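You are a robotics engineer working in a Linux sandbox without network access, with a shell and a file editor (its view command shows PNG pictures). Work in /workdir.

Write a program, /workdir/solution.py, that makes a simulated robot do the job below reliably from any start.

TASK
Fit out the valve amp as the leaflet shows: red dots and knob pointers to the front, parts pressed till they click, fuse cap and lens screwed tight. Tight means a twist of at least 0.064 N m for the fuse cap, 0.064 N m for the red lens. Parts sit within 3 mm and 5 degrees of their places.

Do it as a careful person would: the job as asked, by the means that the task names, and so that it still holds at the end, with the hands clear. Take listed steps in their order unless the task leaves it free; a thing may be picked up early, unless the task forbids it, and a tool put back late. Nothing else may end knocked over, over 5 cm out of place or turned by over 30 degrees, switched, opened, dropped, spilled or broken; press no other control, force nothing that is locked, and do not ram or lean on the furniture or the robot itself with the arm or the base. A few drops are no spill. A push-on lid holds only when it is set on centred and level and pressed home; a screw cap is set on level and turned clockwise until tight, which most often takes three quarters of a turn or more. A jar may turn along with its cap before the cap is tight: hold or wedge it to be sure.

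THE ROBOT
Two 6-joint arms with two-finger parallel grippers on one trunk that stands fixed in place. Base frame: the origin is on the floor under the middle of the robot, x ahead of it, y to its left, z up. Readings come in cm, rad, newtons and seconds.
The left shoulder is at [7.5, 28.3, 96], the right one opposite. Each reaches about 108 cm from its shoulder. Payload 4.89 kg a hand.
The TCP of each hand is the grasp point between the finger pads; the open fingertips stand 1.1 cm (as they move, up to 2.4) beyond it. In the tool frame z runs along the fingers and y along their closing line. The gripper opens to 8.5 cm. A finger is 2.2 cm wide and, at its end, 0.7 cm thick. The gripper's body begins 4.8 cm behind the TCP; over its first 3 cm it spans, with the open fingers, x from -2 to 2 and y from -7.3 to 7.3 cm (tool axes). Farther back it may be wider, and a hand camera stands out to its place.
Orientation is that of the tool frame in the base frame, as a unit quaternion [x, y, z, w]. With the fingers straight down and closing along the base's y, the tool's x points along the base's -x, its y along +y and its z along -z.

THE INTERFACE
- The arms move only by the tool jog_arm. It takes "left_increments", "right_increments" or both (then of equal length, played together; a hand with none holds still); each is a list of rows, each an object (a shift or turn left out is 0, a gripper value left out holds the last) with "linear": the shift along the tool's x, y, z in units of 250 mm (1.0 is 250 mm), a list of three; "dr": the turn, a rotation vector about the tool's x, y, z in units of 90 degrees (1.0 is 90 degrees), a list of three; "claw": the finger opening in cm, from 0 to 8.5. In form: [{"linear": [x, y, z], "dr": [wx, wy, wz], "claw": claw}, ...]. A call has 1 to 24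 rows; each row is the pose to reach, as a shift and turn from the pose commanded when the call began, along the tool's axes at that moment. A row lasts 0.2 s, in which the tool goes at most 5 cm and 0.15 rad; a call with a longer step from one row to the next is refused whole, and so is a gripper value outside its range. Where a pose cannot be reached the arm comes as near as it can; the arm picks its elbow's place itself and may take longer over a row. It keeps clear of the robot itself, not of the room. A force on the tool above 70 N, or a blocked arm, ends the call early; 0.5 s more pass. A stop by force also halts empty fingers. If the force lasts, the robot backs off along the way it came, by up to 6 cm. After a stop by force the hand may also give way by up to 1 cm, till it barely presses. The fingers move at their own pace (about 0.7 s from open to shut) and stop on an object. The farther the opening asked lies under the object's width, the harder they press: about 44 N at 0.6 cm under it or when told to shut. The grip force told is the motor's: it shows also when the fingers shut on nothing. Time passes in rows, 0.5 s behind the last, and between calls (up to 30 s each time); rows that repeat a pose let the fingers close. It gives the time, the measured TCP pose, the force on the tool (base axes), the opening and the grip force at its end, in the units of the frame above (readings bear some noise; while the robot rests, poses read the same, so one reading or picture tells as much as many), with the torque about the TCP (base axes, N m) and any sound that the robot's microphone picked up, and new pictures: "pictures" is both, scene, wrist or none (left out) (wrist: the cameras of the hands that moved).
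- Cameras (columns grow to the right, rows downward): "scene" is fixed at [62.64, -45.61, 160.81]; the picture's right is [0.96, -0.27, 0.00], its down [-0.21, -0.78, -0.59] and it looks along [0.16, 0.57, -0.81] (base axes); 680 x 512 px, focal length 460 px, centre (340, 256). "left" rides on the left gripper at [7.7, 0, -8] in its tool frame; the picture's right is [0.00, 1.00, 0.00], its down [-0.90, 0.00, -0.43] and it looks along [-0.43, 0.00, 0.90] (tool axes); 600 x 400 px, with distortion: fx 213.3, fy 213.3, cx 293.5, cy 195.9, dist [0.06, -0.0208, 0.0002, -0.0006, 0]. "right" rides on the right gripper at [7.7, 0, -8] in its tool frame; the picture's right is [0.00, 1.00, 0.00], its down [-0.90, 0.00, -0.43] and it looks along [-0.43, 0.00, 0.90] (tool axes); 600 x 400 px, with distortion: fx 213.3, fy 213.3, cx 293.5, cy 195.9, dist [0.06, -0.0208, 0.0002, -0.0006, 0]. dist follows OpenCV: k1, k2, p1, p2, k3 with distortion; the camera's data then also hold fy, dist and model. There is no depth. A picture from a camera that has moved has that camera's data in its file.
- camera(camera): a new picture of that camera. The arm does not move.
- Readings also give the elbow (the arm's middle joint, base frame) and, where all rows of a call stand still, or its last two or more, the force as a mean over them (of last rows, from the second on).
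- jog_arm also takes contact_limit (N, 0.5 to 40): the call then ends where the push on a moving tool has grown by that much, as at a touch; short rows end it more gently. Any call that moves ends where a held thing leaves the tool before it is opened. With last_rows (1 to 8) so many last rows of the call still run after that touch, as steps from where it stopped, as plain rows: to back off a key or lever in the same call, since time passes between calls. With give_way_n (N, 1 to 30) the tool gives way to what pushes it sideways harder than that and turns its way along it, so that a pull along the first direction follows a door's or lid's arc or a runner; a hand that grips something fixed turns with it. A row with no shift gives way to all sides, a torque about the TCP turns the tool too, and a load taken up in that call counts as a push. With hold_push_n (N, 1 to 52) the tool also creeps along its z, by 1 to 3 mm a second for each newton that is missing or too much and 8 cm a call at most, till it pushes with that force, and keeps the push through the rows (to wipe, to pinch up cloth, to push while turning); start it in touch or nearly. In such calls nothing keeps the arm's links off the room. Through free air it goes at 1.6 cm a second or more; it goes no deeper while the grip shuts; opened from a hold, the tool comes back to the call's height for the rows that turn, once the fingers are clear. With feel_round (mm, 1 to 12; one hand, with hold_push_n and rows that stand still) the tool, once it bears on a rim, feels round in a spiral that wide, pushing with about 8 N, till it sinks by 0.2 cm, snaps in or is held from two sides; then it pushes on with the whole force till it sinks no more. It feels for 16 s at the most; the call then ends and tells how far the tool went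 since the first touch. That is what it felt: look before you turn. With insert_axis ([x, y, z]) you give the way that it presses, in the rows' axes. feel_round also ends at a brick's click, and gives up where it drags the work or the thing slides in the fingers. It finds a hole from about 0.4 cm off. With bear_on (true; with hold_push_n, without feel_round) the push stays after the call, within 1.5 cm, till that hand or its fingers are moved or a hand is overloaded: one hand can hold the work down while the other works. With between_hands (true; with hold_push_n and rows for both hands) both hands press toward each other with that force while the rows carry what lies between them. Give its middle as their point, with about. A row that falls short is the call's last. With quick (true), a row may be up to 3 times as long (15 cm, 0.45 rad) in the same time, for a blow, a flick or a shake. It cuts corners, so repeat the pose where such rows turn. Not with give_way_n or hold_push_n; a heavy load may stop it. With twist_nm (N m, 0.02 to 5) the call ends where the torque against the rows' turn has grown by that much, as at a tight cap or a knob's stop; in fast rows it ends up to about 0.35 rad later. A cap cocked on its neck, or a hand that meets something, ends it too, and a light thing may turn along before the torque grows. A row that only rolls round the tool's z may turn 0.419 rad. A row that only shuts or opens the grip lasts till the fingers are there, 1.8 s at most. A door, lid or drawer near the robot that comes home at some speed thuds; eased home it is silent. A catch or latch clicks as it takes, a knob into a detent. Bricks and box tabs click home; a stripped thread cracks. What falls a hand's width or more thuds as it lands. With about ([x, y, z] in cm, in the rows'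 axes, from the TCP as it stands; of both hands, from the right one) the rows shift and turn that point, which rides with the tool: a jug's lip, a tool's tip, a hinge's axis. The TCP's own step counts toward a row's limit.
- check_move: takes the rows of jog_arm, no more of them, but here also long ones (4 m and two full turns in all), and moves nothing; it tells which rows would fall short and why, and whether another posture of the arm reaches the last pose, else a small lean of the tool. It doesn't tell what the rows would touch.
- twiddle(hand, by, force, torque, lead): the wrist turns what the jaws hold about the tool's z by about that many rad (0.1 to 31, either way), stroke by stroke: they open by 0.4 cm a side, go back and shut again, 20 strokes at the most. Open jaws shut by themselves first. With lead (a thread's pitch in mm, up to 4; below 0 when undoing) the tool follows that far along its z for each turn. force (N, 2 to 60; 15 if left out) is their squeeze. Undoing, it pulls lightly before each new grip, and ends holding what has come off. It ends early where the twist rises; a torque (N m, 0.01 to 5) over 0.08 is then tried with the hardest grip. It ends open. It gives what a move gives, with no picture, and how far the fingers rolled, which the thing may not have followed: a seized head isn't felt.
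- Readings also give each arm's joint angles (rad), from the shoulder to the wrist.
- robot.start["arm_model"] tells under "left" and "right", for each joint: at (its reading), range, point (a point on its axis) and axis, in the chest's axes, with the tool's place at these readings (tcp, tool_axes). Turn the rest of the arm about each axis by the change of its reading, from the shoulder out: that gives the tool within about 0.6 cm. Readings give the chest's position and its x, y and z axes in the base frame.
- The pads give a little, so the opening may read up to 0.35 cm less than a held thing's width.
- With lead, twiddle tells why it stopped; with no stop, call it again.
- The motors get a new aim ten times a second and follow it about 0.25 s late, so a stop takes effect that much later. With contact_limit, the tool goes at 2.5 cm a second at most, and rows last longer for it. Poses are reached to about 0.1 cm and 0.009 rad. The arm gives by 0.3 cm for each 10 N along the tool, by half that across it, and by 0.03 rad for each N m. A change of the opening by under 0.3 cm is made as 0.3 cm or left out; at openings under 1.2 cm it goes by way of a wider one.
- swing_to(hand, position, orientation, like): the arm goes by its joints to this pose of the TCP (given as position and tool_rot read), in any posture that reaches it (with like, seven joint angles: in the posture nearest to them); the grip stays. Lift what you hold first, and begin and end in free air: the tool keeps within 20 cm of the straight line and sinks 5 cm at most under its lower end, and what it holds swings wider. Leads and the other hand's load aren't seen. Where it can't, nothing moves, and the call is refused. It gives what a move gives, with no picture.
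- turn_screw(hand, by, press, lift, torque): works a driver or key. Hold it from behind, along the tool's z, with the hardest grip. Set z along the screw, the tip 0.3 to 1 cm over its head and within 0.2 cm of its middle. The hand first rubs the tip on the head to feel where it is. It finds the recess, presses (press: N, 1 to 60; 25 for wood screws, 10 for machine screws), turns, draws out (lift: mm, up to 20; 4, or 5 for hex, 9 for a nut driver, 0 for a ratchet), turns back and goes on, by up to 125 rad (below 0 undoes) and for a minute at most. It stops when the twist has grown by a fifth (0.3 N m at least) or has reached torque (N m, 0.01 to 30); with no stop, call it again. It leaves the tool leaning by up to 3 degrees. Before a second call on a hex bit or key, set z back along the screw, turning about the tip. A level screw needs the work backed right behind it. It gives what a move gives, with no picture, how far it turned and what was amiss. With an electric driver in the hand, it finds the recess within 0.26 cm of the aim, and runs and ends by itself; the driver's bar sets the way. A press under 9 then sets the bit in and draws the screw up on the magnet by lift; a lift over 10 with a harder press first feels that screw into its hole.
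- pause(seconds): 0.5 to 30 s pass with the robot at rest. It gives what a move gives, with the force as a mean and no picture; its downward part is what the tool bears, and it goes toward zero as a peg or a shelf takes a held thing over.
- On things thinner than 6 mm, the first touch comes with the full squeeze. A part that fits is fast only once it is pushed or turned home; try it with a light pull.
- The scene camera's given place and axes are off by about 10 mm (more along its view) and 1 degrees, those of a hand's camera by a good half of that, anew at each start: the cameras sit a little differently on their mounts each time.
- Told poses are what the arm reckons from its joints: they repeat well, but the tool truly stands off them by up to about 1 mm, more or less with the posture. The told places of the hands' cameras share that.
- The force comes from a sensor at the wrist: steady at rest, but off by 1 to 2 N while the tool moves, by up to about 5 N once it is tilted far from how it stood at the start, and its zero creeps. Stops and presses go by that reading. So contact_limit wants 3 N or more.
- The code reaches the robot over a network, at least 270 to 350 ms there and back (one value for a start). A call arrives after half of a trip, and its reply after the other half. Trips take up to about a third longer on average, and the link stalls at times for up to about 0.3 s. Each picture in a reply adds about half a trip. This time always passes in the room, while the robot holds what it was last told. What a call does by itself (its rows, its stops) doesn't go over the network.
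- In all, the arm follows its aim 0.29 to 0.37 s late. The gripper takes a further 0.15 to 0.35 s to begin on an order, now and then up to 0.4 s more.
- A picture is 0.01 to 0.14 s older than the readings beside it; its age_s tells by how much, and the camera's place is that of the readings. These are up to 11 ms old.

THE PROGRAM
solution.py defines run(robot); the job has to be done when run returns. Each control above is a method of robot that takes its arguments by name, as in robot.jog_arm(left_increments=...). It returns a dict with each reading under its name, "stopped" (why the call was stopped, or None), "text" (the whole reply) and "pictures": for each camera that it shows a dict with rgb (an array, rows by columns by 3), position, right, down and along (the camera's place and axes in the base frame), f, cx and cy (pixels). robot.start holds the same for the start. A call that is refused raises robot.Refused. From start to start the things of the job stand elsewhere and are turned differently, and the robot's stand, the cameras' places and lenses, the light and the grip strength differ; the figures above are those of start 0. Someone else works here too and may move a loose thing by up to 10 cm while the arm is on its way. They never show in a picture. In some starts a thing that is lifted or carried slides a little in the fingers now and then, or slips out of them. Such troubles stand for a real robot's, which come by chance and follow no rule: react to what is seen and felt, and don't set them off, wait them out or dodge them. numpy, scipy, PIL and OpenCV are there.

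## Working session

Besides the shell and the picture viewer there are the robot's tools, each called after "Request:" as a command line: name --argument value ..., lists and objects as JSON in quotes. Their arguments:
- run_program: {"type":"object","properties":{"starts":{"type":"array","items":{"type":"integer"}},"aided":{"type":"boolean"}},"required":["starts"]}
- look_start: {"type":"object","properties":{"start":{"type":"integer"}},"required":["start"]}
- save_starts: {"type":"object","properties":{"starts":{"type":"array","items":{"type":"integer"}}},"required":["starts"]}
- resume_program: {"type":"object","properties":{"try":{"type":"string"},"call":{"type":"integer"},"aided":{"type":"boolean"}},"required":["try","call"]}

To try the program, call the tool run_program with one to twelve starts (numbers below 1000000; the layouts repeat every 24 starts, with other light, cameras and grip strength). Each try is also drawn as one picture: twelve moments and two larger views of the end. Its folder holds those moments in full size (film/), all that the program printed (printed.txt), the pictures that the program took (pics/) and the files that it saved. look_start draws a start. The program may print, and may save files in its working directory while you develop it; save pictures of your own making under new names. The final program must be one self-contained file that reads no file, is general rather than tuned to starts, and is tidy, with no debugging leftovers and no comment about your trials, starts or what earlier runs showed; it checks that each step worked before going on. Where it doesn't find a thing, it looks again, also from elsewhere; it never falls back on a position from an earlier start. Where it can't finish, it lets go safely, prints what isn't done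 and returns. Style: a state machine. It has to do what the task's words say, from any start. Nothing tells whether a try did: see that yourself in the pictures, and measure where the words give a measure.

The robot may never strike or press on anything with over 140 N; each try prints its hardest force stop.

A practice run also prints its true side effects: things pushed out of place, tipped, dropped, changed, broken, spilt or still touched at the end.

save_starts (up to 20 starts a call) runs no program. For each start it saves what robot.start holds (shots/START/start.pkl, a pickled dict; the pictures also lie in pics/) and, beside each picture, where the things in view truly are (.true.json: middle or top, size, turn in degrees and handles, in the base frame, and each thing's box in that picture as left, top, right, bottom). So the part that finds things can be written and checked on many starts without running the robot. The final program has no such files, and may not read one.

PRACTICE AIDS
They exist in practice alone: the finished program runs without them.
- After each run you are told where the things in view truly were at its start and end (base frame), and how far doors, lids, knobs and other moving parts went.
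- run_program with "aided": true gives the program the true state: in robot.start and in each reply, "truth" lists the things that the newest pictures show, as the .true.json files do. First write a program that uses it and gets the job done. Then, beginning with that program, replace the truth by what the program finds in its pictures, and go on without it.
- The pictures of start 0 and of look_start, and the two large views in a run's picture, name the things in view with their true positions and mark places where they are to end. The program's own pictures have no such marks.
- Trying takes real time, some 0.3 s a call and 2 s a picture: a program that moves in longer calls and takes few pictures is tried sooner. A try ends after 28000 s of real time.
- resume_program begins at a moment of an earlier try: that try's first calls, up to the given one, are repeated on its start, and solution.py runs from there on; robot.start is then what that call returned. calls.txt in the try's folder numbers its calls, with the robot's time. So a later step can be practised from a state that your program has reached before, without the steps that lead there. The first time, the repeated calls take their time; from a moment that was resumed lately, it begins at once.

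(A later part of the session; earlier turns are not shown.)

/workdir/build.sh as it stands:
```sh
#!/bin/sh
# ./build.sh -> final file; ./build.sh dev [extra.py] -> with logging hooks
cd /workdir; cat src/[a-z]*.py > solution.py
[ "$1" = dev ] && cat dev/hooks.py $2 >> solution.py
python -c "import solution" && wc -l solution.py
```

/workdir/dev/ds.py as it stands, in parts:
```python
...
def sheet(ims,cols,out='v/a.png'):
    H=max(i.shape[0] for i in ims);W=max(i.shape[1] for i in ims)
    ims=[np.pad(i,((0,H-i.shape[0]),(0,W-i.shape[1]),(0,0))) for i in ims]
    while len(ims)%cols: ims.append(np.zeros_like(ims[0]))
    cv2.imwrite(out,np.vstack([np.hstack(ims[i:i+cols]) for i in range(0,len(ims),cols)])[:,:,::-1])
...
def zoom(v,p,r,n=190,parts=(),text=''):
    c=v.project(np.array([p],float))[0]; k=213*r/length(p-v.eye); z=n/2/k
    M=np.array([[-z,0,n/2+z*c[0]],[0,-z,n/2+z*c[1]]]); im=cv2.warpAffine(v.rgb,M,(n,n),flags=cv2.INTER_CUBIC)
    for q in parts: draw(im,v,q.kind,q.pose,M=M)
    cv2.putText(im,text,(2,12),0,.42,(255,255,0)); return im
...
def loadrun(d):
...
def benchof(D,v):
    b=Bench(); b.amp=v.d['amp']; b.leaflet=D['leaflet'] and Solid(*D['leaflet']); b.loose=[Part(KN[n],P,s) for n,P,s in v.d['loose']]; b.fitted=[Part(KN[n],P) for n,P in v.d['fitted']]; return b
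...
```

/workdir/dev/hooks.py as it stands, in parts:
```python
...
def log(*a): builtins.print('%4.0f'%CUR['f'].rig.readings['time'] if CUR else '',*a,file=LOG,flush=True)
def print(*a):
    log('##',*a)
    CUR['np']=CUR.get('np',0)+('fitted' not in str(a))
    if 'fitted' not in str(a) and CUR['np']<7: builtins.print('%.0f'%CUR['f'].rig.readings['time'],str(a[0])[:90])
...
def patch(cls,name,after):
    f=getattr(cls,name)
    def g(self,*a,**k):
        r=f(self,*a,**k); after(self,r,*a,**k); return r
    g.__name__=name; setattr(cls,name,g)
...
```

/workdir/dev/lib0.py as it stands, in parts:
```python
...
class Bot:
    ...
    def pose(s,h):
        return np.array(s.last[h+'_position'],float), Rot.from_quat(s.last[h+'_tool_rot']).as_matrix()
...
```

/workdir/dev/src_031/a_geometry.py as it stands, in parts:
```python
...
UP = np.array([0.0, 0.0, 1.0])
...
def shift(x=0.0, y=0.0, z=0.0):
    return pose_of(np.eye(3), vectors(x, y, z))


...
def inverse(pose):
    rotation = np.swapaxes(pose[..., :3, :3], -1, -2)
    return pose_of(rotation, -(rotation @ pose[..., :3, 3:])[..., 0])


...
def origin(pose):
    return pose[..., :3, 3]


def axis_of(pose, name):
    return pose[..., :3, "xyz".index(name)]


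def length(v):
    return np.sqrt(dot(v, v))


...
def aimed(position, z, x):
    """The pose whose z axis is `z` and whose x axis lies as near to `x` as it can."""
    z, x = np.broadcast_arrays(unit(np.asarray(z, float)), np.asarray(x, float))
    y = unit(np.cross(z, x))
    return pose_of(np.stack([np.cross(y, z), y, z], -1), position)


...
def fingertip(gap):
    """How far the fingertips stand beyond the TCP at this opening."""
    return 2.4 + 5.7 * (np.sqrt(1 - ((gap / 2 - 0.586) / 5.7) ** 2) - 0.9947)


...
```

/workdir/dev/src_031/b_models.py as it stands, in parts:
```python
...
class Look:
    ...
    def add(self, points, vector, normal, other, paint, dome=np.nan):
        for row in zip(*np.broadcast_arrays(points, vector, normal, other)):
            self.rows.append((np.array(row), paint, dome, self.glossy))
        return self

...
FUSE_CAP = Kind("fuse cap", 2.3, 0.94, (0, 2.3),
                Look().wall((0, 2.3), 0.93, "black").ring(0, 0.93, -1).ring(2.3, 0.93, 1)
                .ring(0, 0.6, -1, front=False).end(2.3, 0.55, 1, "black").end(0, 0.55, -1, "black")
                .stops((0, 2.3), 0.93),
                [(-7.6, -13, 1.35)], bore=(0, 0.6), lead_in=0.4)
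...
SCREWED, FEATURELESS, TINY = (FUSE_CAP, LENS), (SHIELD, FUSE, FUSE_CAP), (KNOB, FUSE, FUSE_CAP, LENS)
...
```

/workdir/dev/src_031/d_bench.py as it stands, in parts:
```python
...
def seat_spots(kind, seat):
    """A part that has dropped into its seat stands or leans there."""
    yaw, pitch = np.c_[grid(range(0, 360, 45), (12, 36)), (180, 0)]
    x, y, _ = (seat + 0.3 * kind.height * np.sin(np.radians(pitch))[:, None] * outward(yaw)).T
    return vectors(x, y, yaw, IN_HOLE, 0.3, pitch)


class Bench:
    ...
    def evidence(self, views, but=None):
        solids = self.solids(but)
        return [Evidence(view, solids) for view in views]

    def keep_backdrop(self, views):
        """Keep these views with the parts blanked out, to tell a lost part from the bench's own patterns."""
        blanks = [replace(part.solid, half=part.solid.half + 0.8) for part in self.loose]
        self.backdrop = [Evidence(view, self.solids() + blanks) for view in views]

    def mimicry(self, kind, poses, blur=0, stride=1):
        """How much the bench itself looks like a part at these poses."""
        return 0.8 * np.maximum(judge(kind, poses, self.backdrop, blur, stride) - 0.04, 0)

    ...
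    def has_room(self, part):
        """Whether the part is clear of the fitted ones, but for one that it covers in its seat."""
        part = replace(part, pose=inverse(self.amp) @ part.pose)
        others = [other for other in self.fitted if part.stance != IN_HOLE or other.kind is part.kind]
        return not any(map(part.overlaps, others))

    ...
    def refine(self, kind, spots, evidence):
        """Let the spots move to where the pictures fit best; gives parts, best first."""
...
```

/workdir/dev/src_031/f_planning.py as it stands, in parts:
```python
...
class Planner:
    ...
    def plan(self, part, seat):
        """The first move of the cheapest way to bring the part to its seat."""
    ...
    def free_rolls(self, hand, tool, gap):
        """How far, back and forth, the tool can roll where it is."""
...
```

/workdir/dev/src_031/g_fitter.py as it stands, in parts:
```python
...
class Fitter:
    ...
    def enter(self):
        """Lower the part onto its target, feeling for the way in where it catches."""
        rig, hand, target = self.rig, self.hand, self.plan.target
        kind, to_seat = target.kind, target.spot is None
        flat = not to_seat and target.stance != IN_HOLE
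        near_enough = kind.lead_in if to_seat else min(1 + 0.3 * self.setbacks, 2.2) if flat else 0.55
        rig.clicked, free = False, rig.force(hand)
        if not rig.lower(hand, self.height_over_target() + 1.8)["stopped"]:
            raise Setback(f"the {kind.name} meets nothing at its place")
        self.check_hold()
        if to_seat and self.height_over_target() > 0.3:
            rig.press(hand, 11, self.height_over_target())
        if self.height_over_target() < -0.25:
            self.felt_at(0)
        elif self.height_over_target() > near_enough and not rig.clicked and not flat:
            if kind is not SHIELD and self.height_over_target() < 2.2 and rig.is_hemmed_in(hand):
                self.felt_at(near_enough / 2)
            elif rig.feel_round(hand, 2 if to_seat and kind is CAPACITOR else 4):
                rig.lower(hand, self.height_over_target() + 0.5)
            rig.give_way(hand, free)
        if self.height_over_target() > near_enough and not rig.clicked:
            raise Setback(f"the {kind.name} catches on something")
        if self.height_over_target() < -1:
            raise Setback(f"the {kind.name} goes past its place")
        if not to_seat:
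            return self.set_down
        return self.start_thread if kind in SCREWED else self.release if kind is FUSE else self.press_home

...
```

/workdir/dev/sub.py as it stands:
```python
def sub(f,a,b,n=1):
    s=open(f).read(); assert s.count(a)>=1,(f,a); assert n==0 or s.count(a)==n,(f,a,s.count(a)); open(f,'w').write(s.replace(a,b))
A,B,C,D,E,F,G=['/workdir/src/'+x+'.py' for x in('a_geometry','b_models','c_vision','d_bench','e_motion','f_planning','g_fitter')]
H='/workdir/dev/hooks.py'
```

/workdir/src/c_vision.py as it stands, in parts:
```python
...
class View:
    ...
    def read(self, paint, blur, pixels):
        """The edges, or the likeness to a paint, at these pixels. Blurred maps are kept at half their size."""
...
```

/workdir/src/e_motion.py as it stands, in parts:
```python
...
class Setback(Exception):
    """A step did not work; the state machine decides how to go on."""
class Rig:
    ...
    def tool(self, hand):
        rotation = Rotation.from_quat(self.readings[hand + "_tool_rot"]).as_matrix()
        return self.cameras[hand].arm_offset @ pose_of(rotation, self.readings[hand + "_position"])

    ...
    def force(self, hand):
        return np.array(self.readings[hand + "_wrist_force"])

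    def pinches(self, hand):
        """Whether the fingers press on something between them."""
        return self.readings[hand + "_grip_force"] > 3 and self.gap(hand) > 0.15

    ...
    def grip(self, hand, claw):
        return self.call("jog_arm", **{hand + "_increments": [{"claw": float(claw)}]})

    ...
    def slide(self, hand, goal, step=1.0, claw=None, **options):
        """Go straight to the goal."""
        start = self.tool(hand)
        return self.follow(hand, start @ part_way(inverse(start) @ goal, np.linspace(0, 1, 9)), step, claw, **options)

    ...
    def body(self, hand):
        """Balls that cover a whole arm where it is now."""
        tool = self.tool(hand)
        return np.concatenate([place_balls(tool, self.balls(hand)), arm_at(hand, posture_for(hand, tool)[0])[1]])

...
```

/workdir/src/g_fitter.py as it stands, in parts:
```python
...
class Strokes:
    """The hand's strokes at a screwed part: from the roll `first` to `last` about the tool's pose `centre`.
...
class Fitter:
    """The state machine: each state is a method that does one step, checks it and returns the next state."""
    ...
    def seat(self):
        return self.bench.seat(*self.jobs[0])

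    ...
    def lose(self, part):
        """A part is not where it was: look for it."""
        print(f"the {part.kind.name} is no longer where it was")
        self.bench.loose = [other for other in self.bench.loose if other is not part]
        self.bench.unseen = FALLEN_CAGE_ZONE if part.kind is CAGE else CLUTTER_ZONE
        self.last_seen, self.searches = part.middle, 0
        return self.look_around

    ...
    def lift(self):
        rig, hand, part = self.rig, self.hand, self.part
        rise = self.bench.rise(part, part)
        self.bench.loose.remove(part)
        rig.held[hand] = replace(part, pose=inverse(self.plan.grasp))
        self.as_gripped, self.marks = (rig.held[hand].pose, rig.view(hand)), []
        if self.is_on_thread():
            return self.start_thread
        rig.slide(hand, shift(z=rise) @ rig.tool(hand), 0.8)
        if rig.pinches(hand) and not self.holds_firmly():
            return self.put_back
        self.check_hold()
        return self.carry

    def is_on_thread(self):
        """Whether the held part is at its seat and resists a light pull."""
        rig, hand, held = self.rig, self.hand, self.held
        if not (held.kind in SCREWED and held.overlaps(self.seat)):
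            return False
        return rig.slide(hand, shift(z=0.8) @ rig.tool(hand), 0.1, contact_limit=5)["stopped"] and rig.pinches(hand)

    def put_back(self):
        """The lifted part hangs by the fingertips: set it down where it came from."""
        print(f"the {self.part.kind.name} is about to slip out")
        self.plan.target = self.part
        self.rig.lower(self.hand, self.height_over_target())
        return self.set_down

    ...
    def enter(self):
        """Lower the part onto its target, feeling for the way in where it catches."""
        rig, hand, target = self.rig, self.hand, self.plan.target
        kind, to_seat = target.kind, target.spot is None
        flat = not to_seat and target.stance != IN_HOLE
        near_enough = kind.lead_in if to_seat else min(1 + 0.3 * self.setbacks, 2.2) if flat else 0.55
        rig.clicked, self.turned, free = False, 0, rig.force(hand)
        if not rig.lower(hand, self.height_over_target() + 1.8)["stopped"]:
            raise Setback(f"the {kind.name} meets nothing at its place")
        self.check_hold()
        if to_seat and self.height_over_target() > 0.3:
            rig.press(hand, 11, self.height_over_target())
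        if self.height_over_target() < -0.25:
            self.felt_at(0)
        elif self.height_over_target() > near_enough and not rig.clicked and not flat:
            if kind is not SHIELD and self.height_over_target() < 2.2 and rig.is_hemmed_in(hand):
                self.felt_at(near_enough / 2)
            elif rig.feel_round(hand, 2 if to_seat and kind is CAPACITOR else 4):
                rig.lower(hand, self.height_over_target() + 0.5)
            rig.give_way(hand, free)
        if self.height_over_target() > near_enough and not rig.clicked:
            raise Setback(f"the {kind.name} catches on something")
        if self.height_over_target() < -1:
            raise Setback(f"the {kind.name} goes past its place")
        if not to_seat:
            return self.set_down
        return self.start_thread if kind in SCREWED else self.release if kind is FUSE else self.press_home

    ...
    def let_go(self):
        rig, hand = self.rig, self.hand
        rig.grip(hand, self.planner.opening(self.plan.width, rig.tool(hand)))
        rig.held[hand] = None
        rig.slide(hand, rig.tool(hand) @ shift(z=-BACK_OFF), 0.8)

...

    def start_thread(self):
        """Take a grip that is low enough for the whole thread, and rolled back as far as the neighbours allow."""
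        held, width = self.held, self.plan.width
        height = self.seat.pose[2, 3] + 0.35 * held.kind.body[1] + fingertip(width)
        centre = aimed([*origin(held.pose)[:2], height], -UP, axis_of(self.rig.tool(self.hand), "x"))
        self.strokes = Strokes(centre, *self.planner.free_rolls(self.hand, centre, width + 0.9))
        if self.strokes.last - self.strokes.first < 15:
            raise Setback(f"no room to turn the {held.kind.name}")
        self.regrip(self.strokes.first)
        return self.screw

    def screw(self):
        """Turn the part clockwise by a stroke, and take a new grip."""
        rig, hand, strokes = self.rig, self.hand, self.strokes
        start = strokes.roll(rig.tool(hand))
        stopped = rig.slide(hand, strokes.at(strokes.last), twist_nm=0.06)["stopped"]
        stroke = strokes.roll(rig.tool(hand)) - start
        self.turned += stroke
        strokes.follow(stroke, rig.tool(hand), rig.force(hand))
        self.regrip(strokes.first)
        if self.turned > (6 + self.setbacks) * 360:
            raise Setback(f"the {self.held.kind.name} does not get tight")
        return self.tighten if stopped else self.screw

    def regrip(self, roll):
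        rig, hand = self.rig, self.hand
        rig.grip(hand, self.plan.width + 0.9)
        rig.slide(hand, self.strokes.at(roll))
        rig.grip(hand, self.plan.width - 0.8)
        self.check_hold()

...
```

```bash
cd /workdir && cat > /tmp/t2.py <<'EOF'
exec(open('dev/ds.py').read())
ims=[]
for s,t0 in ((171,480),(161,258),(160,403),(155,315),(166,456),(158,336)):
    D,V=loadrun(f'033_start{s}')
    W=[v for v in V if v.d['state']=='look_around' and v.d['time']>=t0][:4]
    b=benchof(D,W[0]); ev=b.evidence(W); seat=b.seat(FUSE_CAP,FUSE_CAP.seats[0])
    P=b.refine(FUSE_CAP,seat_spots(FUSE_CAP,FUSE_CAP.seats[0]),ev)[0]
    S=[v for v in V if v.d['name']!='scene' and v.d['state'] in('find_amp','survey')][:16]
    b0=benchof(D,[v for v in V if v.d['state']=='inspect'][0]); b0.keep_backdrop(S); b.backdrop=b0.backdrop
    print(s,len(W),P.spot,P.merit,b.mimicry(FUSE_CAP,P.pose[None]),b.has_room(P))
    ims+=[zoom(v,seat.middle,3,parts=[P]) for v in W]
sheet(ims,8)
EOF
OMP_NUM_THREADS=1 python /tmp/t2.py
```

```text
171 4 [ -7.54 -13.   178.88   3.     0.18   9.7 ] 0.06435682038884841 [0.] True
161 4 [ -7.56 -13.02 202.04   3.     0.22   4.31] 0.09978947019942219 [0.] True
160 4 [ -7.53 -13.03 132.02   3.     0.11   5.42] 0.06863223418771315 [0.] True
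155 4 [ -7.68 -13.   342.53   3.     0.18   6.37] 0.14023073669173364 [0.] True
166 4 [ -7.63 -13.08  37.92   3.     0.21   4.22] 0.18775153673339182 [0.] True
158 4 [ -7.51 -13.08 158.41   3.     0.16   5.98] 0.1640597362251367 [0.] True
```

View /workdir/v/a.png

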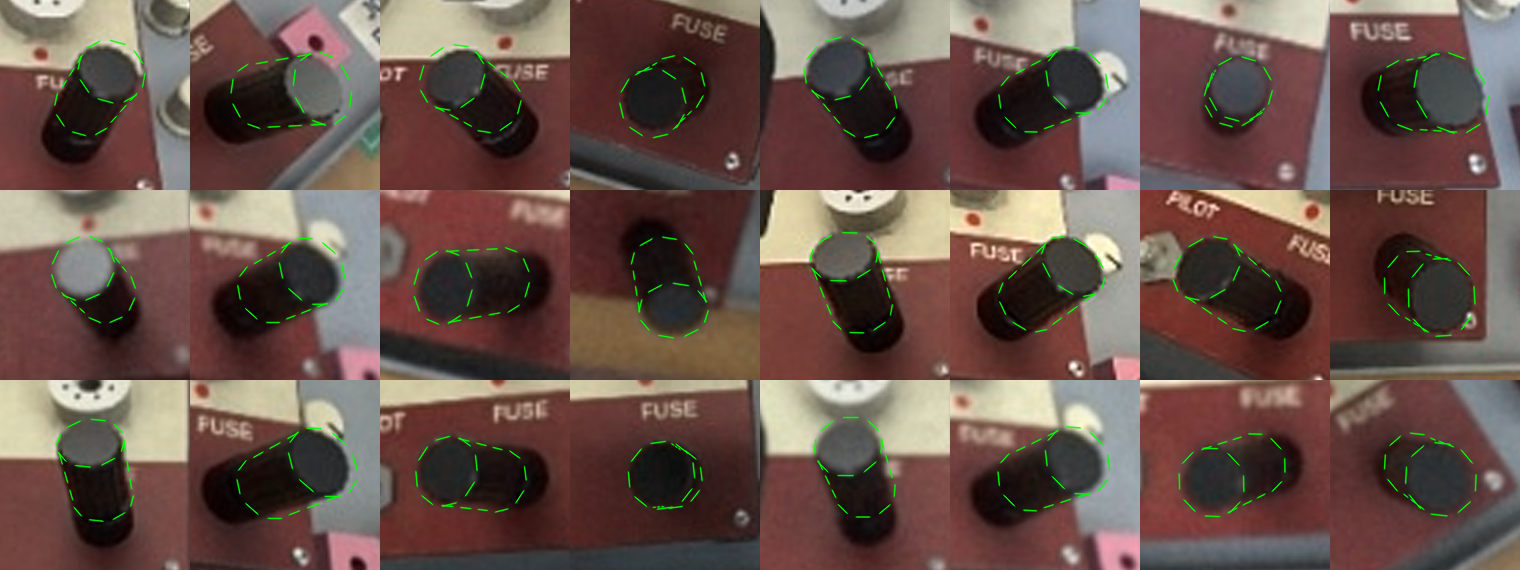

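```bash
cd /workdir && cat > /tmp/e3.py <<'EOF'
exec(open('dev/sub.py').read())
sub(G,"        rig.clicked, self.turned, free = False, 0, rig.force(hand)\n","        rig.clicked, free = False, rig.force(hand)\n")
sub(G,'''        if self.is_on_thread():
            return self.start_thread
        rig.slide(hand, shift(z=rise) @ rig.tool(hand), 0.8)
''','''        if self.may_be_on_thread():
            return self.resume_thread
        self.turned = 0
        rig.slide(hand, shift(z=rise) @ rig.tool(hand), 0.8)
''')
s=open(G).read()
a=s.index('    def is_on_thread(self):'); b=s.index('    def put_back(self):')
open(G,'w').write(s[:a]+'''    def may_be_on_thread(self):
        """Whether a screwed part, right over its seat, resists a light pull or has left the fingers."""
        rig, hand, held = self.rig, self.hand, self.held
        if held.kind not in SCREWED or length((held.middle - self.seat.middle)[:2]) > held.kind.radius:
            return False
        return rig.slide(hand, shift(z=0.8) @ rig.tool(hand), 0.1, contact_limit=5)["stopped"] or not rig.pinches(hand)

'''+s[b:])
sub(G,'''        if self.is_on_thread():
            self.let_go()
            return self.lose(held)
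''','''        if self.may_be_on_thread():
            return self.resume_thread
''')
s=open(G).read()
a=s.index('    def start_thread(self):'); b=s.index('    def screw(self):')
open(G,'w').write(s[:a]+'''    def start_thread(self):
        """Take a grip that is low enough for the whole thread, and rolled back as far as the neighbours allow."""
        rig, hand, held, width = self.rig, self.hand, self.held, self.plan.width
        height = self.seat.pose[2, 3] + 0.35 * held.kind.body[1] + fingertip(width)
        centre = aimed([*origin(held.pose)[:2], height], -UP, axis_of(rig.tool(hand), "x"))
        self.strokes = Strokes(centre, *self.planner.free_rolls(hand, centre, width + 0.9))
        if self.strokes.last - self.strokes.first < 15:
            raise Setback(f"no room to turn the {held.kind.name}")
        rig.grip(hand, width + 0.9)
        if rig.slide(hand, centre, 0.5, contact_limit=7)["stopped"]:
            raise Setback(f"touched something at the {held.kind.name}")
        self.regrip(self.strokes.first)
        rig.held[hand].pose = inverse(rig.tool(hand)) @ self.seat.pose
        return self.screw

    def resume_thread(self):
        """Screw on if the fingers find the part at its seat, where it hardly shows; else look for it."""
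        held = self.held
        with suppress(Setback):
            return self.start_thread()
        self.let_go()
        return self.lose(held)

'''+s[b:])
EOF
python /tmp/e3.py; for s in 168 149; do echo == $s; awk '/fuse fitted/{exit} $1>150' runs/033_start$s/log.txt | grep -v "  amp \|stock" | sed 's/the force on the tool change//; s/  */ /g' | cut -c1-130 | head -40; done; grep -h "rolls\|tighten.*release" runs/033_*/log.txt | cut -c1-150
```

```text
== 168
 161 exam l 3 capacitor [-1.2 44.8 -3.2 1. 0. -0.9] m0.36 ERR[ 0. -0.05 0.04] tilt90
 176 exam r 2 fuse [ -8.3 -22.9 215.1 1. 0. 0. ] m0.26 ERR[ 0.17 -1.93 -0.68] tilt0
 176 ## inspect: no way to move the fuse
 196 exam r 3 fuse [-11.1 -26.3 0. 0. -0. 0. ] m0.25 ERR[-2.65 -5.35 -0.01] tilt0
 196 plan 17.6 right tilt45 lean45 tip2.0 w 0.6 -> None
 222 ## pick: missed the fuse
 236 exam r 2 fuse [ -9. -25.2 256.1 1. 0. 0. ] m0.26 
 236 plan 7.2 right tilt90 lean21 tip1.6 w 3.2 -> [ 8.5 -28. 180. 1. 0. 0. ]
 255 call F [0.7 0.4 1.8] M-0.020 gap 2.16 the held thing left the tool
 260 ## pick: missed the fuse
 260 ## the fuse is no longer where it was
 334 exam r 2 fuse [ -8.4 -22.9 210.6 1. 0. 0. ] m0.26 ERR[ 0.07 -1.92 -0.69] tilt0
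 334 ## inspect: no way to move the fuse
 353 exam r 3 fuse [-10.2 -25.7 18.9 1. 0. 0. ] m0.36 ERR[-1.77 -4.74 -1.3 ] tilt0
 364 exam r 2 shield [-10.7 -24.7 0. 0. 0. 0. ] m0.43 ERR[ 0.02 -0.06 0.04] tilt0
 364 ## inspect: no way to move the fuse
 384 exam r 3 fuse [ -9. -25.3 76.3 1. 0. 0. ] m0.37 ERR[-0.54 -4.31 -1.3 ] tilt0
 384 plan 6.3 right tilt90 lean15 tip1.6 w 3.2 -> [ 8.5 -28. 0. 1. 0. 0. ]
 406 ## pick: missed the fuse
 423 exam r 3 fuse [ -9.6 -26. 0. 2. 0. 0. ] m0.30 ERR[-1.17 -5.04 0. ] tilt0
 423 ## inspect: no way to move the fuse
 423 ## the fuse is no longer where it was
 494 exam l 2 fuse [ -8.4 -21. 180. 3. 0. 0. ] m0.26 ERR[0.04 0. 0.02] tilt0
 494 plan 3.4 right tilt0 lean0 tip2.0 w 0.6 -> None
 514 on thread False
 520 held ERR[-0.01 -0.02 -0.04] tilt0
 527 call 4.5 F [ 0.3 -0.9 0.7] M0.010 gap 0.64 over0.01 
== 149
 158 exam l 3 capacitor [ -6.2 43.6 171.7 1. 0. -0.2] m0.40 ERR[ 0.09 -0.09 0. ] tilt90
 173 exam l 3 capacitor [ 5.3 45.3 347.6 1. 0. -0.6] m0.40 ERR[0.08 0.01 0.02] tilt90
 186 exam l 2 fuse [-10.6 -25.6 100. 1. 0. 0. ] m0.32 ERR[-2.14 -4.66 -1.3 ] tilt0
 186 ## inspect: no way to move the fuse
 213 exam r 3 fuse [-10.7 -25.6 101.9 1. 0. 0. ] m0.31 ERR[-2.22 -4.68 -1.3 ] tilt0
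 213 ## inspect: no way to move the fuse
 234 exam r 3 fuse [-10.7 -25.6 102.7 1. 0. 0. ] m0.31 ERR[-2.2 -4.7 -1.3] tilt0
 234 ## inspect: no way to move the fuse
 234 ## the fuse is no longer where it was
 316 exam r 2 fuse [ -8.5 -21. 180. 3. 0. 0. ] m0.27 ERR[ 0.02 -0.06 0.02] tilt0
 316 plan 3.2 right tilt0 lean0 tip2.0 w 0.6 -> None
 331 on thread False
 343 held ERR[ 0.05 -0.03 0.04] tilt0
 351 call 4.5 F [-0.7 0.1 1.2] M-0.010 gap 0.63 over0.06 
 404   rolls -50.00000000023959 50.00000000023959
 580   tighten -0.010 -0.015 -0.020 -0.020 0.050 0.065 0.075 0.075 0.070 0.075 0.060 0.075 0.095 0.105 release turned1079 
 656   rolls -50.00000000023959 50.00000000023959
 909   rolls -50.00000000023959 50.00000000023959
 977   tighten 0.000 0.000 -0.005 0.000 0.050 0.050 0.150 release turned1109 
 283   rolls -39.62264150958099 60.37735849079008
 255   rolls -36.00000000012 64.00000000021333
 412   rolls -50.00000000023959 50.00000000023959
 552   tighten 0.015 0.015 0.010 0.010 0.030 0.040 0.045 0.050 0.065 0.070 0.090 0.150 release turned1097 ERR[-0.04 -0.01  0.71] tilt0
 612   rolls -50.00000000023959 50.00000000023959
 787   rolls -76.1904761906334 23.809523809572937
 858   tighten -0.015 -0.020 -0.020 -0.020 0.085 0.090 0.105 0.105 0.115 release turned1073 
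 304   rolls -8.571428571432653 91.42857142861496
 226   rolls -50.00000000023959 50.00000000023959
 426   rolls -50.00000000023959 50.00000000023959
 532   rolls -68.08510638317671 31.91489361711408
 671   tighten 0.010 0.010 0.005 0.000 0.090 0.095 0.100 0.105 0.120 0.130 0.130 release turned1080 ERR[-0.   -0.04  0.66] tilt0
 731   rolls -50.00000000023959 50.00000000023959
 825   rolls -50.00000000023959 50.00000000023959
 956   tighten -0.025 -0.020 -0.020 -0.020 0.080 0.085 0.090 0.095 0.115 0.110 release turned1079 
 579   rolls -50.00000000023959 50.00000000023959
 671   rolls -66.66666666687036 33.33333333343518
 809   tighten 0.000 0.000 0.005 0.005 0.065 0.090 0.095 0.100 0.115 0.105 0.130 0.130 release turned1079 
 864   rolls -50.00000000023959 50.00000000023959
 970   rolls -50.00000000023959 50.00000000023959
1132   tighten 0.000 0.000 -0.005 0.000 0.115 release turned1088 
 304   rolls -40.74074074089666 59.25925925948605
```

```bash
cd /workdir && for d in runs/029_* runs/03[0-2]_*; do [ -f $d/log.txt ] && echo "$d: $(grep 'exam . . fuse \[' $d/log.txt | sed 's/  */ /g' | awk '{printf "%s/%s:%s%s,%s,%s ; ", $1,$4,$6,$7,$8,$NF}')"; done | cut -c1-200
```

```text
runs/029_start120: 1737/2:[-8.4,-21.,m0.33 ; 
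runs/029_start121: 2123/2:[-8.4,-21.,m0.30 ; 
runs/029_start122: 1733/2:[-8.4,-21.,m0.33 ; 
runs/029_start123: 1428/2:[-8.4,-21.,m0.27 ; 
runs/029_start125: 
runs/029_start126: 1396/2:[-8.4,-21.,m0.31 ; 
runs/029_start127: 1783/2:[-8.5,-21.,m0.32 ; 
runs/029_start132: 
runs/029_start136: 
runs/029_start137: 1636/2:[-8.3,-21.,m0.29 ; 
runs/029_start142: 1473/2:[-8.4,-21.,m0.28 ; 
runs/029_start143: 1686/2:[-8.4,-21.,m0.28 ; 
runs/030_start148: 1631/2:[-8.5,-21.,m0.25 ; 
runs/030_start149: 1523/2:[-8.4,-21.,m0.27 ; 
runs/030_start152: 1913/2:[-8.4,-21.,m0.27 ; 
runs/030_start153: 1558/2:[-8.5,-21.,m0.26 ; 
runs/030_start154: 1518/2:[-8.4,-21.,m0.31 ; 
runs/030_start156: 1436/2:[-8.4,-21.,m0.28 ; 
runs/030_start157: 1676/2:[-8.4,-20.9,m0.26 ; 
runs/030_start160: 1866/2:[-8.4,-20.9,m0.37 ; 
runs/031_start145: 1854/2:[-8.5,-21.,m0.33 ; 
runs/031_start155: 171/3:[-8.9,-25.3,m0.25 ; 
runs/031_start158: 1715/2:[-8.4,-21.,m0.24 ; 
runs/031_start159: 1411/2:[-8.3,-21.,m0.33 ; 
runs/031_start162: 1531/2:[-8.4,-20.9,m0.24 ; 
runs/031_start163: 1535/2:[-8.4,-21.,m0.39 ; 
runs/031_start164: 1688/2:[-8.4,-20.9,m0.30 ; 
runs/031_start165: 1603/2:[-8.4,-21.,m0.33 ; 
runs/032_start155: 1588/2:[-8.3,-21.,m0.37 ; 
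runs/032_start161: 1630/2:[-8.4,-21.,m0.29 ; 
runs/032_start166: 1430/2:[-8.4,-21.,m0.26 ; 
runs/032_start167: 1629/2:[-8.4,-21.,m0.30 ; 
runs/032_start168: 1625/2:[-8.3,-21.,m0.29 ; 
runs/032_start170: 1711/2:[-8.4,-21.,m0.29 ; 
runs/032_start171: 1445/2:[-8.4,-21.,m0.28 ; 
runs/032_start179: 1834/2:[-8.4,-21.,m0.34 ; 
```

```bash
cd /workdir && cat > dev/x_slipoff.py <<'EOF'
def setup(f):
    f.jobs=f.jobs[-3:]
    mode=int(abs(f.rig.readings['left_position'][0])*100)%3; log('MODE',mode); builtins.print('MODE',mode)
    done=set(); real=Fitter.screw; enter0=Fitter.enter
    def screw(self):
        k=self.held.kind; rig,h=self.rig,self.hand
        for at in (150,500,950):
            if (k,at) not in done and self.turned>at:
                done.add((k,at))
                if at!=500:
                    rig.grip(h,self.plan.width+.9); rig.slide(h,shift(z=3)@rig.tool(h)); rig.grip(h,1.0)
                raise Setback('forced slip')
        return real(self)
    def enter(self):
        k=self.held.kind; rig,h=self.rig,self.hand
        if mode==0 and k in SCREWED and k not in done and self.plan.target.spot is None:
            done.add(k); rig.slide(h,shift(z=-1)@rig.tool(h)); rig.grip(h,self.plan.width+.9); rig.slide(h,shift(z=1)@rig.tool(h)); rig.grip(h,1.0)
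            raise Setback('forced drop')
        return enter0(self)
    Fitter.screw=screw; Fitter.enter=enter
patch(Fitter,'may_be_on_thread',lambda f,r:r and log('  on thread',str(r)[-30:]))
EOF
./build.sh dev dev/x_slipoff.py
```

```text
2486 solution.py
```

Request:
run_program --starts '[171,161,166,160,155,158]' --aided true

```text
start 171: the program ran to its end; ended at 770 s after 352 calls; force stops 0; side effects: none; picture: runs/034_start171/film.png
truly, at the start (base frame, cm): mains fuse middle [68.0, -17.5, 76.1], turned -90.0 degrees; black power valve middle [83.5, 38.5, 79.2], turned -65.0 degrees; black power valve middle [83.5, 32.0, 79.2], turned -120.0 degrees; brown rectifier valve middle [83.5, 25.5, 79.2], turned -75.0 degrees; can capacitor middle [71.8, 47.5, 75.6], turned -178.0 degrees; can capacitor middle [84.3, 47.8, 75.6], turned 91.0 degrees; small valve middle [68.5, 38.0, 77.5], turned -70.0 degrees; valve shield middle [84.9, -26.8, 75.9], turned 177.0 degrees; small valve middle [68.5, 32.0, 77.5], turned -115.0 degrees; valve shield middle [95.2, -34.9, 75.4], turned 141.0 degrees; small valve middle [68.5, 26.0, 77.5], turned -60.0 degrees; valve shield middle [67.4, -26.6, 75.9], turned 143.0 degrees; cream knob middle [79.3, -16.5, 75.3], turned -60.0 degrees; cream knob middle [79.3, -21.9, 75.3], turned -130.0 degrees; cream knob middle [79.3, -27.3, 75.3], turned -105.0 degrees; cream knob middle [73.8, -16.5, 75.3], turned -40.0 degrees
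truly, at the end (base frame, cm): black power valve middle [83.5, 38.5, 79.2], turned -65.0 degrees; black power valve middle [83.5, 32.0, 79.2], turned -120.0 degrees; brown rectifier valve middle [83.5, 25.5, 79.2], turned -75.0 degrees; can capacitor middle [71.8, 47.5, 75.6], turned -178.0 degrees; can capacitor middle [84.3, 47.8, 75.6], turned 91.0 degrees; small valve middle [68.5, 38.0, 77.5], turned -70.0 degrees; valve shield middle [84.9, -26.5, 75.9], turned 97.0 degrees; small valve middle [68.5, 32.0, 77.5], turned -115.0 degrees; valve shield middle [95.2, -34.9, 75.4], turned 141.0 degrees; small valve middle [68.5, 26.0, 77.5], turned -60.0 degrees; valve shield middle [67.1, -26.7, 75.9], turned -159.0 degrees; cream knob middle [79.3, -16.5, 75.3], turned -60.0 degrees; cream knob middle [79.3, -21.9, 75.3], turned -130.0 degrees; cream knob middle [79.3, -27.3, 75.3], turned -105.0 degrees; cream knob middle [73.8, -16.5, 75.3], turned -40.0 degrees; fuse cap middle [68.9, -9.5, 82.2], turned 156.0 degrees
MODE 2
271 screw: forced slip
322 screw: forced slip
401 screw: forced slip
545 screw: forced slip
608 screw: forced slip
672 screw: forced slip
END notes 6 fitted 3 t 770.3 cpu36 MB 397

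start 161: the program ran to its end; ended at 871 s after 412 calls; force stops 0; side effects: none; picture: runs/034_start161/film.png
truly, at the start (base frame, cm): mains fuse middle [78.0, -7.5, 76.1], turned -90.0 degrees; black power valve middle [93.5, 48.5, 79.2], turned -65.0 degrees; black power valve middle [93.5, 42.0, 79.2], turned -120.0 degrees; brown rectifier valve middle [93.5, 35.5, 79.2], turned -75.0 degrees; can capacitor middle [82.4, 46.3, 76.1], turned 1.0 degrees; can capacitor middle [79.2, 59.1, 75.6], turned 28.0 degrees; small valve middle [78.5, 48.0, 77.5], turned -70.0 degrees; valve shield middle [100.7, -12.5, 75.4], turned -91.0 degrees; small valve middle [78.5, 42.0, 77.5], turned -115.0 degrees; valve shield middle [102.5, -20.4, 75.4], turned 89.0 degrees; small valve middle [78.5, 36.0, 77.5], turned -60.0 degrees; valve shield middle [95.3, -17.3, 77.4], turned -90.0 degrees; cream knob middle [89.3, -6.5, 75.3], turned -60.0 degrees; cream knob middle [89.3, -11.9, 75.3], turned -130.0 degrees; cream knob middle [89.3, -17.3, 75.3], turned -105.0 degrees; cream knob middle [83.8, -6.5, 75.3], turned -40.0 degrees
truly, at the end (base frame, cm): black power valve middle [93.5, 48.5, 79.2], turned -65.0 degrees; black power valve middle [93.5, 42.0, 79.2], turned -120.0 degrees; brown rectifier valve middle [93.5, 35.5, 79.2], turned -75.0 degrees; can capacitor middle [82.4, 46.3, 76.1], turned 0.0 degrees; can capacitor middle [79.2, 59.1, 75.6], turned 28.0 degrees; small valve middle [78.5, 48.0, 77.5], turned -70.0 degrees; valve shield middle [100.7, -12.5, 75.4], turned -91.0 degrees; small valve middle [78.5, 42.0, 77.5], turned -115.0 degrees; valve shield middle [102.5, -20.4, 75.4], turned 89.0 degrees;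 small valve middle [78.5, 36.0, 77.5], turned -60.0 degrees; valve shield middle [95.3, -17.3, 77.4], turned -90.0 degrees; cream knob middle [89.3, -6.5, 75.3], turned -60.0 degrees; cream knob middle [89.3, -11.9, 75.3], turned -130.0 degrees; cream knob middle [89.3, -17.3, 75.3], turned -105.0 degrees; cream knob middle [83.8, -6.5, 75.3], turned -40.0 degrees; fuse cap middle [78.9, 0.4, 82.2], turned 42.0 degrees
MODE 0
251 enter: forced drop
294 screw: forced slip
358 screw: forced slip
425 screw: forced slip
561 enter: forced drop
608 screw: forced slip
END notes 8 fitted 3 t 870.8 cpu36 MB 373

start 166: the program ran to its end; ended at 934 s after 445 calls; force stops 0; side effects: none; picture: runs/034_start166/film.png
truly, at the start (base frame, cm): black power valve middle [83.5, 43.5, 79.2], turned -65.0 degrees; black power valve middle [83.5, 37.0, 79.2], turned -120.0 degrees; brown rectifier valve middle [83.5, 30.5, 79.2], turned -75.0 degrees; can capacitor middle [69.7, 39.6, 77.0], turned 85.0 degrees; can capacitor middle [70.5, 52.7, 75.6], turned 176.0 degrees; small valve middle [68.5, 43.0, 77.5], turned -70.0 degrees; valve shield middle [68.0, -17.8, 75.9], turned -20.0 degrees; small valve middle [68.5, 37.0, 77.5], turned -115.0 degrees; valve shield middle [92.7, -17.3, 75.4], turned 172.0 degrees; small valve middle [68.5, 31.0, 77.5], turned -60.0 degrees; valve shield middle [84.6, -17.5, 75.9], turned -134.0 degrees; cream knob middle [81.0, -12.5, 75.3], turned -67.0 degrees; cream knob middle [79.3, -16.9, 75.3], turned -130.0 degrees; cream knob middle [79.3, -22.3, 75.3], turned -105.0 degrees; cream knob middle [73.8, -11.5, 75.3], turned -40.0 degrees; fuse cap middle [74.3, -16.0, 75.4], turned -12.0 degrees
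truly, at the end (base frame, cm): black power valve middle [83.5, 43.5, 79.2], turned -65.0 degrees; black power valve middle [83.5, 37.0, 79.2], turned -120.0 degrees; brown rectifier valve middle [83.5, 30.5, 79.2], turned -75.0 degrees; can capacitor middle [69.7, 39.6, 77.0], turned 85.0 degrees; can capacitor middle [70.5, 52.7, 75.6], turned 176.0 degrees; small valve middle [68.5, 43.0, 77.5], turned -70.0 degrees; valve shield middle [68.0, -17.8, 75.9], turned -20.0 degrees; small valve middle [68.5, 37.0, 77.5], turned -115.0 degrees; valve shield middle [92.7, -17.3, 75.4], turned 172.0 degrees; small valve middle [68.5, 31.0, 77.5], turned -60.0 degrees; valve shield middle [84.6, -17.5, 75.9], turned -134.0 degrees; cream knob middle [80.9, -12.5, 75.3], turned -67.0 degrees; cream knob middle [79.2, -16.9, 75.3], turned -130.0 degrees; cream knob middle [79.2, -22.3, 75.3], turned -105.0 degrees; cream knob middle [73.7, -11.5, 75.3], turned -40.0 degrees; fuse cap middle [68.8, -4.5, 82.2], turned 150.0 degrees
MODE 0
364 enter: forced drop
407 screw: forced slip
470 screw: forced slip
536 screw: forced slip
677 enter: forced drop
718 screw: forced slip
END notes 8 fitted 3 t 933.9 cpu48 MB 402

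start 160: the program ran to its end; ended at 825 s after 362 calls; force stops 0; side effects: none; picture: runs/034_start160/film.png
truly, at the start (base frame, cm): mains fuse middle [35.7, -60.5, 76.1], turned -135.0 degrees; black power valve middle [86.3, -31.8, 79.2], turned -110.0 degrees; black power valve middle [81.7, -36.4, 79.2], turned -165.0 degrees; brown rectifier valve middle [77.1, -41.0, 79.2], turned -120.0 degrees; can capacitor middle [90.4, -22.1, 75.6], turned -45.0 degrees; can capacitor middle [89.0, -14.3, 75.6], turned -135.0 degrees; small valve middle [75.3, -21.6, 77.5], turned -115.0 degrees; valve shield middle [46.0, -75.0, 75.9], turned 52.0 degrees; small valve middle [71.1, -25.8, 77.5], turned -160.0 degrees; valve shield middle [48.8, -83.0, 75.4], turned 21.0 degrees; small valve middle [66.8, -30.1, 77.5], turned -105.0 degrees; valve shield middle [40.9, -89.7, 75.4], turned -115.0 degrees; cream knob middle [44.4, -67.7, 75.3], turned -105.0 degrees; cream knob middle [40.6, -71.6, 75.3], turned -175.0 degrees; cream knob middle [36.8, -75.4, 75.3], turned -150.0 degrees; cream knob middle [40.5, -63.9, 75.3], turned -85.0 degrees
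truly, at the end (base frame, cm): black power valve middle [86.3, -31.8, 79.2], turned -110.0 degrees; black power valve middle [81.7, -36.4, 79.2], turned -165.0 degrees; brown rectifier valve middle [77.1, -41.0, 79.2], turned -120.0 degrees; can capacitor middle [90.4, -22.1, 75.6], turned -45.0 degrees; can capacitor middle [89.0, -14.3, 75.6], turned -135.0 degrees; small valve middle [75.3, -21.5, 77.5], turned -115.0 degrees; valve shield middle [46.0, -74.9, 75.9], turned 52.0 degrees; small valve middle [71.1, -25.8, 77.5], turned -160.0 degrees; valve shield middle [48.8, -83.0, 75.4], turned 21.0 degrees; small valve middle [66.8, -30.0, 77.5], turned -105.0 degrees; valve shield middle [40.9, -89.7, 75.4], turned -115.0 degrees; cream knob middle [44.4, -67.7, 75.3], turned -105.0 degrees; cream knob middle [40.6, -71.5, 75.3], turned -175.0 degrees; cream knob middle [36.7, -75.3, 75.3], turned -150.0 degrees; cream knob middle [40.5, -63.8, 75.3], turned -85.0 degrees; fuse cap middle [42.0, -55.3, 82.2], turned 34.0 degrees
MODE 1
311 screw: forced slip
377 screw: forced slip
444 screw: forced slip
628 screw: forced slip
695 screw: forced slip
760 screw: forced slip
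END notes 6 fitted 3 t 824.7 cpu35 MB 397

start 155: the program ran to its end; ended at 835 s after 376 calls; force stops 0; side effects: none; picture: runs/034_start155/film.png
truly, at the start (base frame, cm): mains fuse middle [68.0, -2.5, 76.1], turned -90.0 degrees; black power valve middle [83.5, 53.5, 79.2], turned -65.0 degrees; black power valve middle [83.5, 47.0, 79.2], turned -120.0 degrees; brown rectifier valve middle [83.5, 40.5, 79.2], turned -75.0 degrees; can capacitor middle [77.9, 66.8, 75.6], turned 124.0 degrees; can capacitor middle [73.6, 60.8, 75.7], turned -162.0 degrees; small valve middle [68.5, 53.0, 77.5], turned -70.0 degrees; valve shield middle [86.5, -10.3, 75.9], turned -19.0 degrees; small valve middle [68.5, 47.0, 77.5], turned -115.0 degrees; valve shield middle [91.0, -2.8, 75.4], turned -90.0 degrees; small valve middle [68.5, 41.0, 77.5], turned -60.0 degrees; valve shield middle [92.7, -16.8, 75.4], turned 24.0 degrees; cream knob middle [79.3, -1.5, 75.3], turned -60.0 degrees; cream knob middle [79.3, -6.9, 75.3], turned -130.0 degrees; cream knob middle [79.3, -12.3, 75.3], turned -105.0 degrees; cream knob middle [73.8, -1.5, 75.3], turned -40.0 degrees
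truly, at the end (base frame, cm): mains fuse middle [68.9, 5.5, 81.3], turned -120.0 degrees; black power valve middle [83.5, 53.5, 79.2], turned -65.0 degrees; black power valve middle [83.5, 47.0, 79.2], turned -120.0 degrees; brown rectifier valve middle [83.5, 40.5, 79.2], turned -75.0 degrees; can capacitor middle [77.9, 66.8, 75.6], turned 124.0 degrees; can capacitor middle [73.6, 60.8, 75.7], turned -161.0 degrees; small valve middle [68.5, 53.0, 77.5], turned -70.0 degrees; valve shield middle [86.6, -10.4, 75.9], turned -18.0 degrees; small valve middle [68.5, 47.0, 77.5], turned -115.0 degrees; valve shield middle [91.0, -2.8, 75.4], turned -90.0 degrees; small valve middle [68.5, 41.0, 77.5], turned -60.0 degrees; valve shield middle [92.7, -16.8, 75.4], turned 24.0 degrees; cream knob middle [79.3, -1.5, 75.3], turned -60.0 degrees; cream knob middle [79.3, -6.9, 75.3], turned -130.0 degrees; cream knob middle [79.3, -12.3, 75.3], turned -105.0 degrees; cream knob middle [73.8, -1.5, 75.3], turned -40.0 degrees
MODE 0
284 enter: forced drop
331 screw: forced slip
396 screw: forced slip
461 screw: forced slip
606 enter: forced drop
649 screw: forced slip
END notes 8 fitted 3 t 834.5 cpu39 MB 385

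start 158: the program ran to its end; ended at 795 s after 367 calls; force stops 0; side effects: none; picture: runs/034_start158/film.png
truly, at the start (base frame, cm): mains fuse middle [73.0, -12.5, 76.1], turned -90.0 degrees; black power valve middle [88.5, 43.5, 79.2], turned -65.0 degrees; black power valve middle [88.5, 37.0, 79.2], turned -120.0 degrees; brown rectifier valve middle [88.5, 30.5, 79.2], turned -75.0 degrees; can capacitor middle [77.2, 43.8, 76.1], turned 2.0 degrees; can capacitor middle [84.9, 52.8, 75.6], turned 175.0 degrees; small valve middle [73.5, 43.0, 77.5], turned -70.0 degrees; valve shield middle [90.8, -13.1, 75.9], turned -31.0 degrees; small valve middle [73.5, 37.0, 77.5], turned -115.0 degrees; valve shield middle [73.3, -21.8, 75.9], turned -31.0 degrees; small valve middle [73.5, 31.0, 77.5], turned -60.0 degrees; valve shield middle [96.1, -17.4, 75.4], turned -12.0 degrees; cream knob middle [84.3, -11.5, 75.3], turned -60.0 degrees; cream knob middle [84.3, -16.9, 75.3], turned -130.0 degrees; cream knob middle [84.3, -22.3, 75.3], turned -105.0 degrees; cream knob middle [78.8, -11.5, 75.3], turned -40.0 degrees
truly, at the end (base frame, cm): black power valve middle [88.5, 43.4, 79.2], turned -65.0 degrees; black power valve middle [88.5, 36.9, 79.2], turned -120.0 degrees; brown rectifier valve middle [88.5, 30.4, 79.2], turned -75.0 degrees; can capacitor middle [77.2, 43.8, 76.1], turned 2.0 degrees; can capacitor middle [84.9, 52.8, 75.6], turned 175.0 degrees; small valve middle [73.5, 42.9, 77.5], turned -70.0 degrees; valve shield middle [90.7, -13.2, 75.9], turned -31.0 degrees; small valve middle [73.5, 36.9, 77.5], turned -115.0 degrees; valve shield middle [73.2, -21.9, 75.9], turned -31.0 degrees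; small valve middle [73.5, 30.9, 77.5], turned -60.0 degrees; valve shield middle [96.1, -17.4, 75.4], turned -12.0 degrees; cream knob middle [84.3, -11.6, 75.3], turned -60.0 degrees; cream knob middle [84.3, -17.0, 75.3], turned -130.0 degrees; cream knob middle [84.3, -22.4, 75.3], turned -105.0 degrees; cream knob middle [78.8, -11.6, 75.3], turned -40.0 degrees; fuse cap middle [73.8, -4.6, 82.2], turned 51.0 degrees
MODE 1
264 screw: forced slip
327 screw: forced slip
392 screw: forced slip
572 screw: forced slip
623 screw: forced slip
703 screw: forced slip
END notes 6 fitted 3 t 794.6 cpu36 MB 387
```

```bash
cd /workdir; for s in 171 161 166 160 155 158; do echo == $s; grep "on thread\|tighten.*release\|call 5\|call 7" runs/034_start$s/log.txt | sed 's/the force on the tool change//; s/  */ /g' | cut -c1-140 | grep -v "on thread"; grep stroke runs/034_start$s/log.txt | python3 -c "
import sys,re
print([ (int(l.split()[2]), round(max(abs(float(x)) for x in re.findall(r'\[(.*?)\]',l)[0].split()[:2]))) for l in sys.stdin])"; done
```

```text
== 171
 324 call 5 F [-0.6 -0.2 -0.5] M0.050 gap 1.89 over-0.05 
 453 tighten 0.040 0.035 0.040 0.045 0.140 0.145 0.130 0.155 0.150 0.140 0.145 release turned1082 ERR[ 0.04 -0.01 -0.02] tilt0
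 610 call 5 F [-1. -0.1 0.2] M0.080 gap 1.79 over-0.04 
 758 tighten 0.070 0.065 0.060 0.060 0.155 0.155 0.150 0.155 release turned1096 
[(100, 0), (200, 3), (300, 3), (400, 3), (500, 0), (600, 3), (700, 1), (800, 2), (899, 0), (1000, 2), (1071, 1), (99, 5), (199, 5), (299, 6), (399, 11), (498, 6), (598, 3), (698, 2), (798, 0), (898, 2), (997, 3), (1064, 0), (1090, 0)]
== 161
 360 call 5 F [-0.9 -0.2 0.3] M0.000 gap 1.83 over0.05 
 503 tighten 0.010 0.010 0.010 0.010 0.130 release turned1090 
 707 call 5 F [-1.5 0.3 1. ] M0.010 gap 1.77 over-0.03 
 858 tighten -0.010 -0.015 -0.020 -0.020 0.145 release turned1104 
[(100, 3), (200, 3), (300, 2), (400, 0), (499, 1), (599, 4), (700, 2), (799, 1), (899, 2), (999, 1), (1067, 1), (1089, 2), (100, 4), (200, 5), (235, 1), (335, 5), (435, 6), (535, 1), (634, 3), (734, 0), (834, 1), (933, 4), (1033, 1), (1082, 1), (1103, 1)]
== 166
 471 call 5 F [ 3.4 -0.7 -0.4] M-0.020 gap 1.88 over-0.02 
 622 tighten 0.000 0.000 0.005 0.005 0.115 0.125 0.130 0.225 release turned1086 
 783 call 5 F [ 0.4 0.7 -0.2] M0.000 gap 1.76 over0.02 
 922 tighten 0.010 0.010 0.010 0.010 0.125 0.125 release turned1091 
[(100, 3), (200, 2), (300, 8), (399, 10), (498, 10), (598, 5), (698, 8), (798, 6), (898, 3), (998, 0), (1063, 2), (1080, 1), (100, 2), (200, 3), (299, 6), (399, 10), (499, 5), (598, 3), (698, 2), (798, 1), (897, 5), (997, 3), (1072, 0), (1088, 0)]
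== 160
 379 call 5 F [-0.9 0.7 0.3] M-0.020 gap 1.79 over-0.03 
 527 tighten -0.020 -0.020 -0.020 -0.020 0.105 release turned1095 
 697 call 5 F [0.8 0.4 0.1] M-0.020 gap 1.77 over0.05 
 813 tighten 0.010 0.010 0.010 0.010 0.100 0.100 0.090 0.110 0.115 0.135 0.145 release turned1080 
[(99, 0), (200, 4), (299, 9), (399, 11), (500, 12), (599, 3), (699, 7), (799, 6), (900, 3), (999, 1), (1070, 0), (1093, 0), (99, 1), (200, 0), (300, 10), (399, 10), (499, 4), (598, 3), (698, 2), (798, 3), (897, 3), (997, 3), (1069, 1)]
== 155
 398 call 5 F [ 0. -0.8 -0.1] M0.000 gap 1.87 over-0.00 
 544 tighten -0.010 -0.005 0.000 -0.005 0.105 0.105 release turned1087 
 699 call 5 F [-0.4 -0.4 0.3] M0.000 gap 1.75 over-0.03 
 822 tighten 0.010 0.010 0.010 0.010 0.100 0.110 0.120 0.120 0.120 0.110 0.115 release turned1083 
[(100, 0), (200, 0), (300, 0), (400, 3), (500, 1), (600, 0), (700, 4), (801, 2), (901, 3), (1001, 0), (1063, 1), (1084, 0), (100, 0), (200, 1), (300, 2), (400, 1), (500, 0), (600, 1), (700, 0), (800, 1), (900, 1), (1000, 0), (1073, 0)]
== 158
 329 call 5 F [-0.4 -0.2 0.1] M0.020 gap 1.88 over0.04 
 476 tighten 0.020 0.015 0.015 0.020 0.130 0.130 0.125 release turned1090 
 625 call 5 F [-0.7 -0.6 0.7] M0.030 gap 1.8 over-0.03 
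 783 tighten 0.010 0.010 0.010 0.010 0.125 0.135 release turned1085 
[(100, 1), (200, 0), (299, 5), (399, 5), (499, 4), (599, 1), (699, 5), (799, 9), (899, 7), (998, 3), (1070, 0), (1086, 0), (100, 3), (200, 3), (300, 3), (400, 3), (500, 1), (601, 2), (700, 1), (800, 0), (900, 4), (1000, 3), (1067, 1), (1082, 1)]
```

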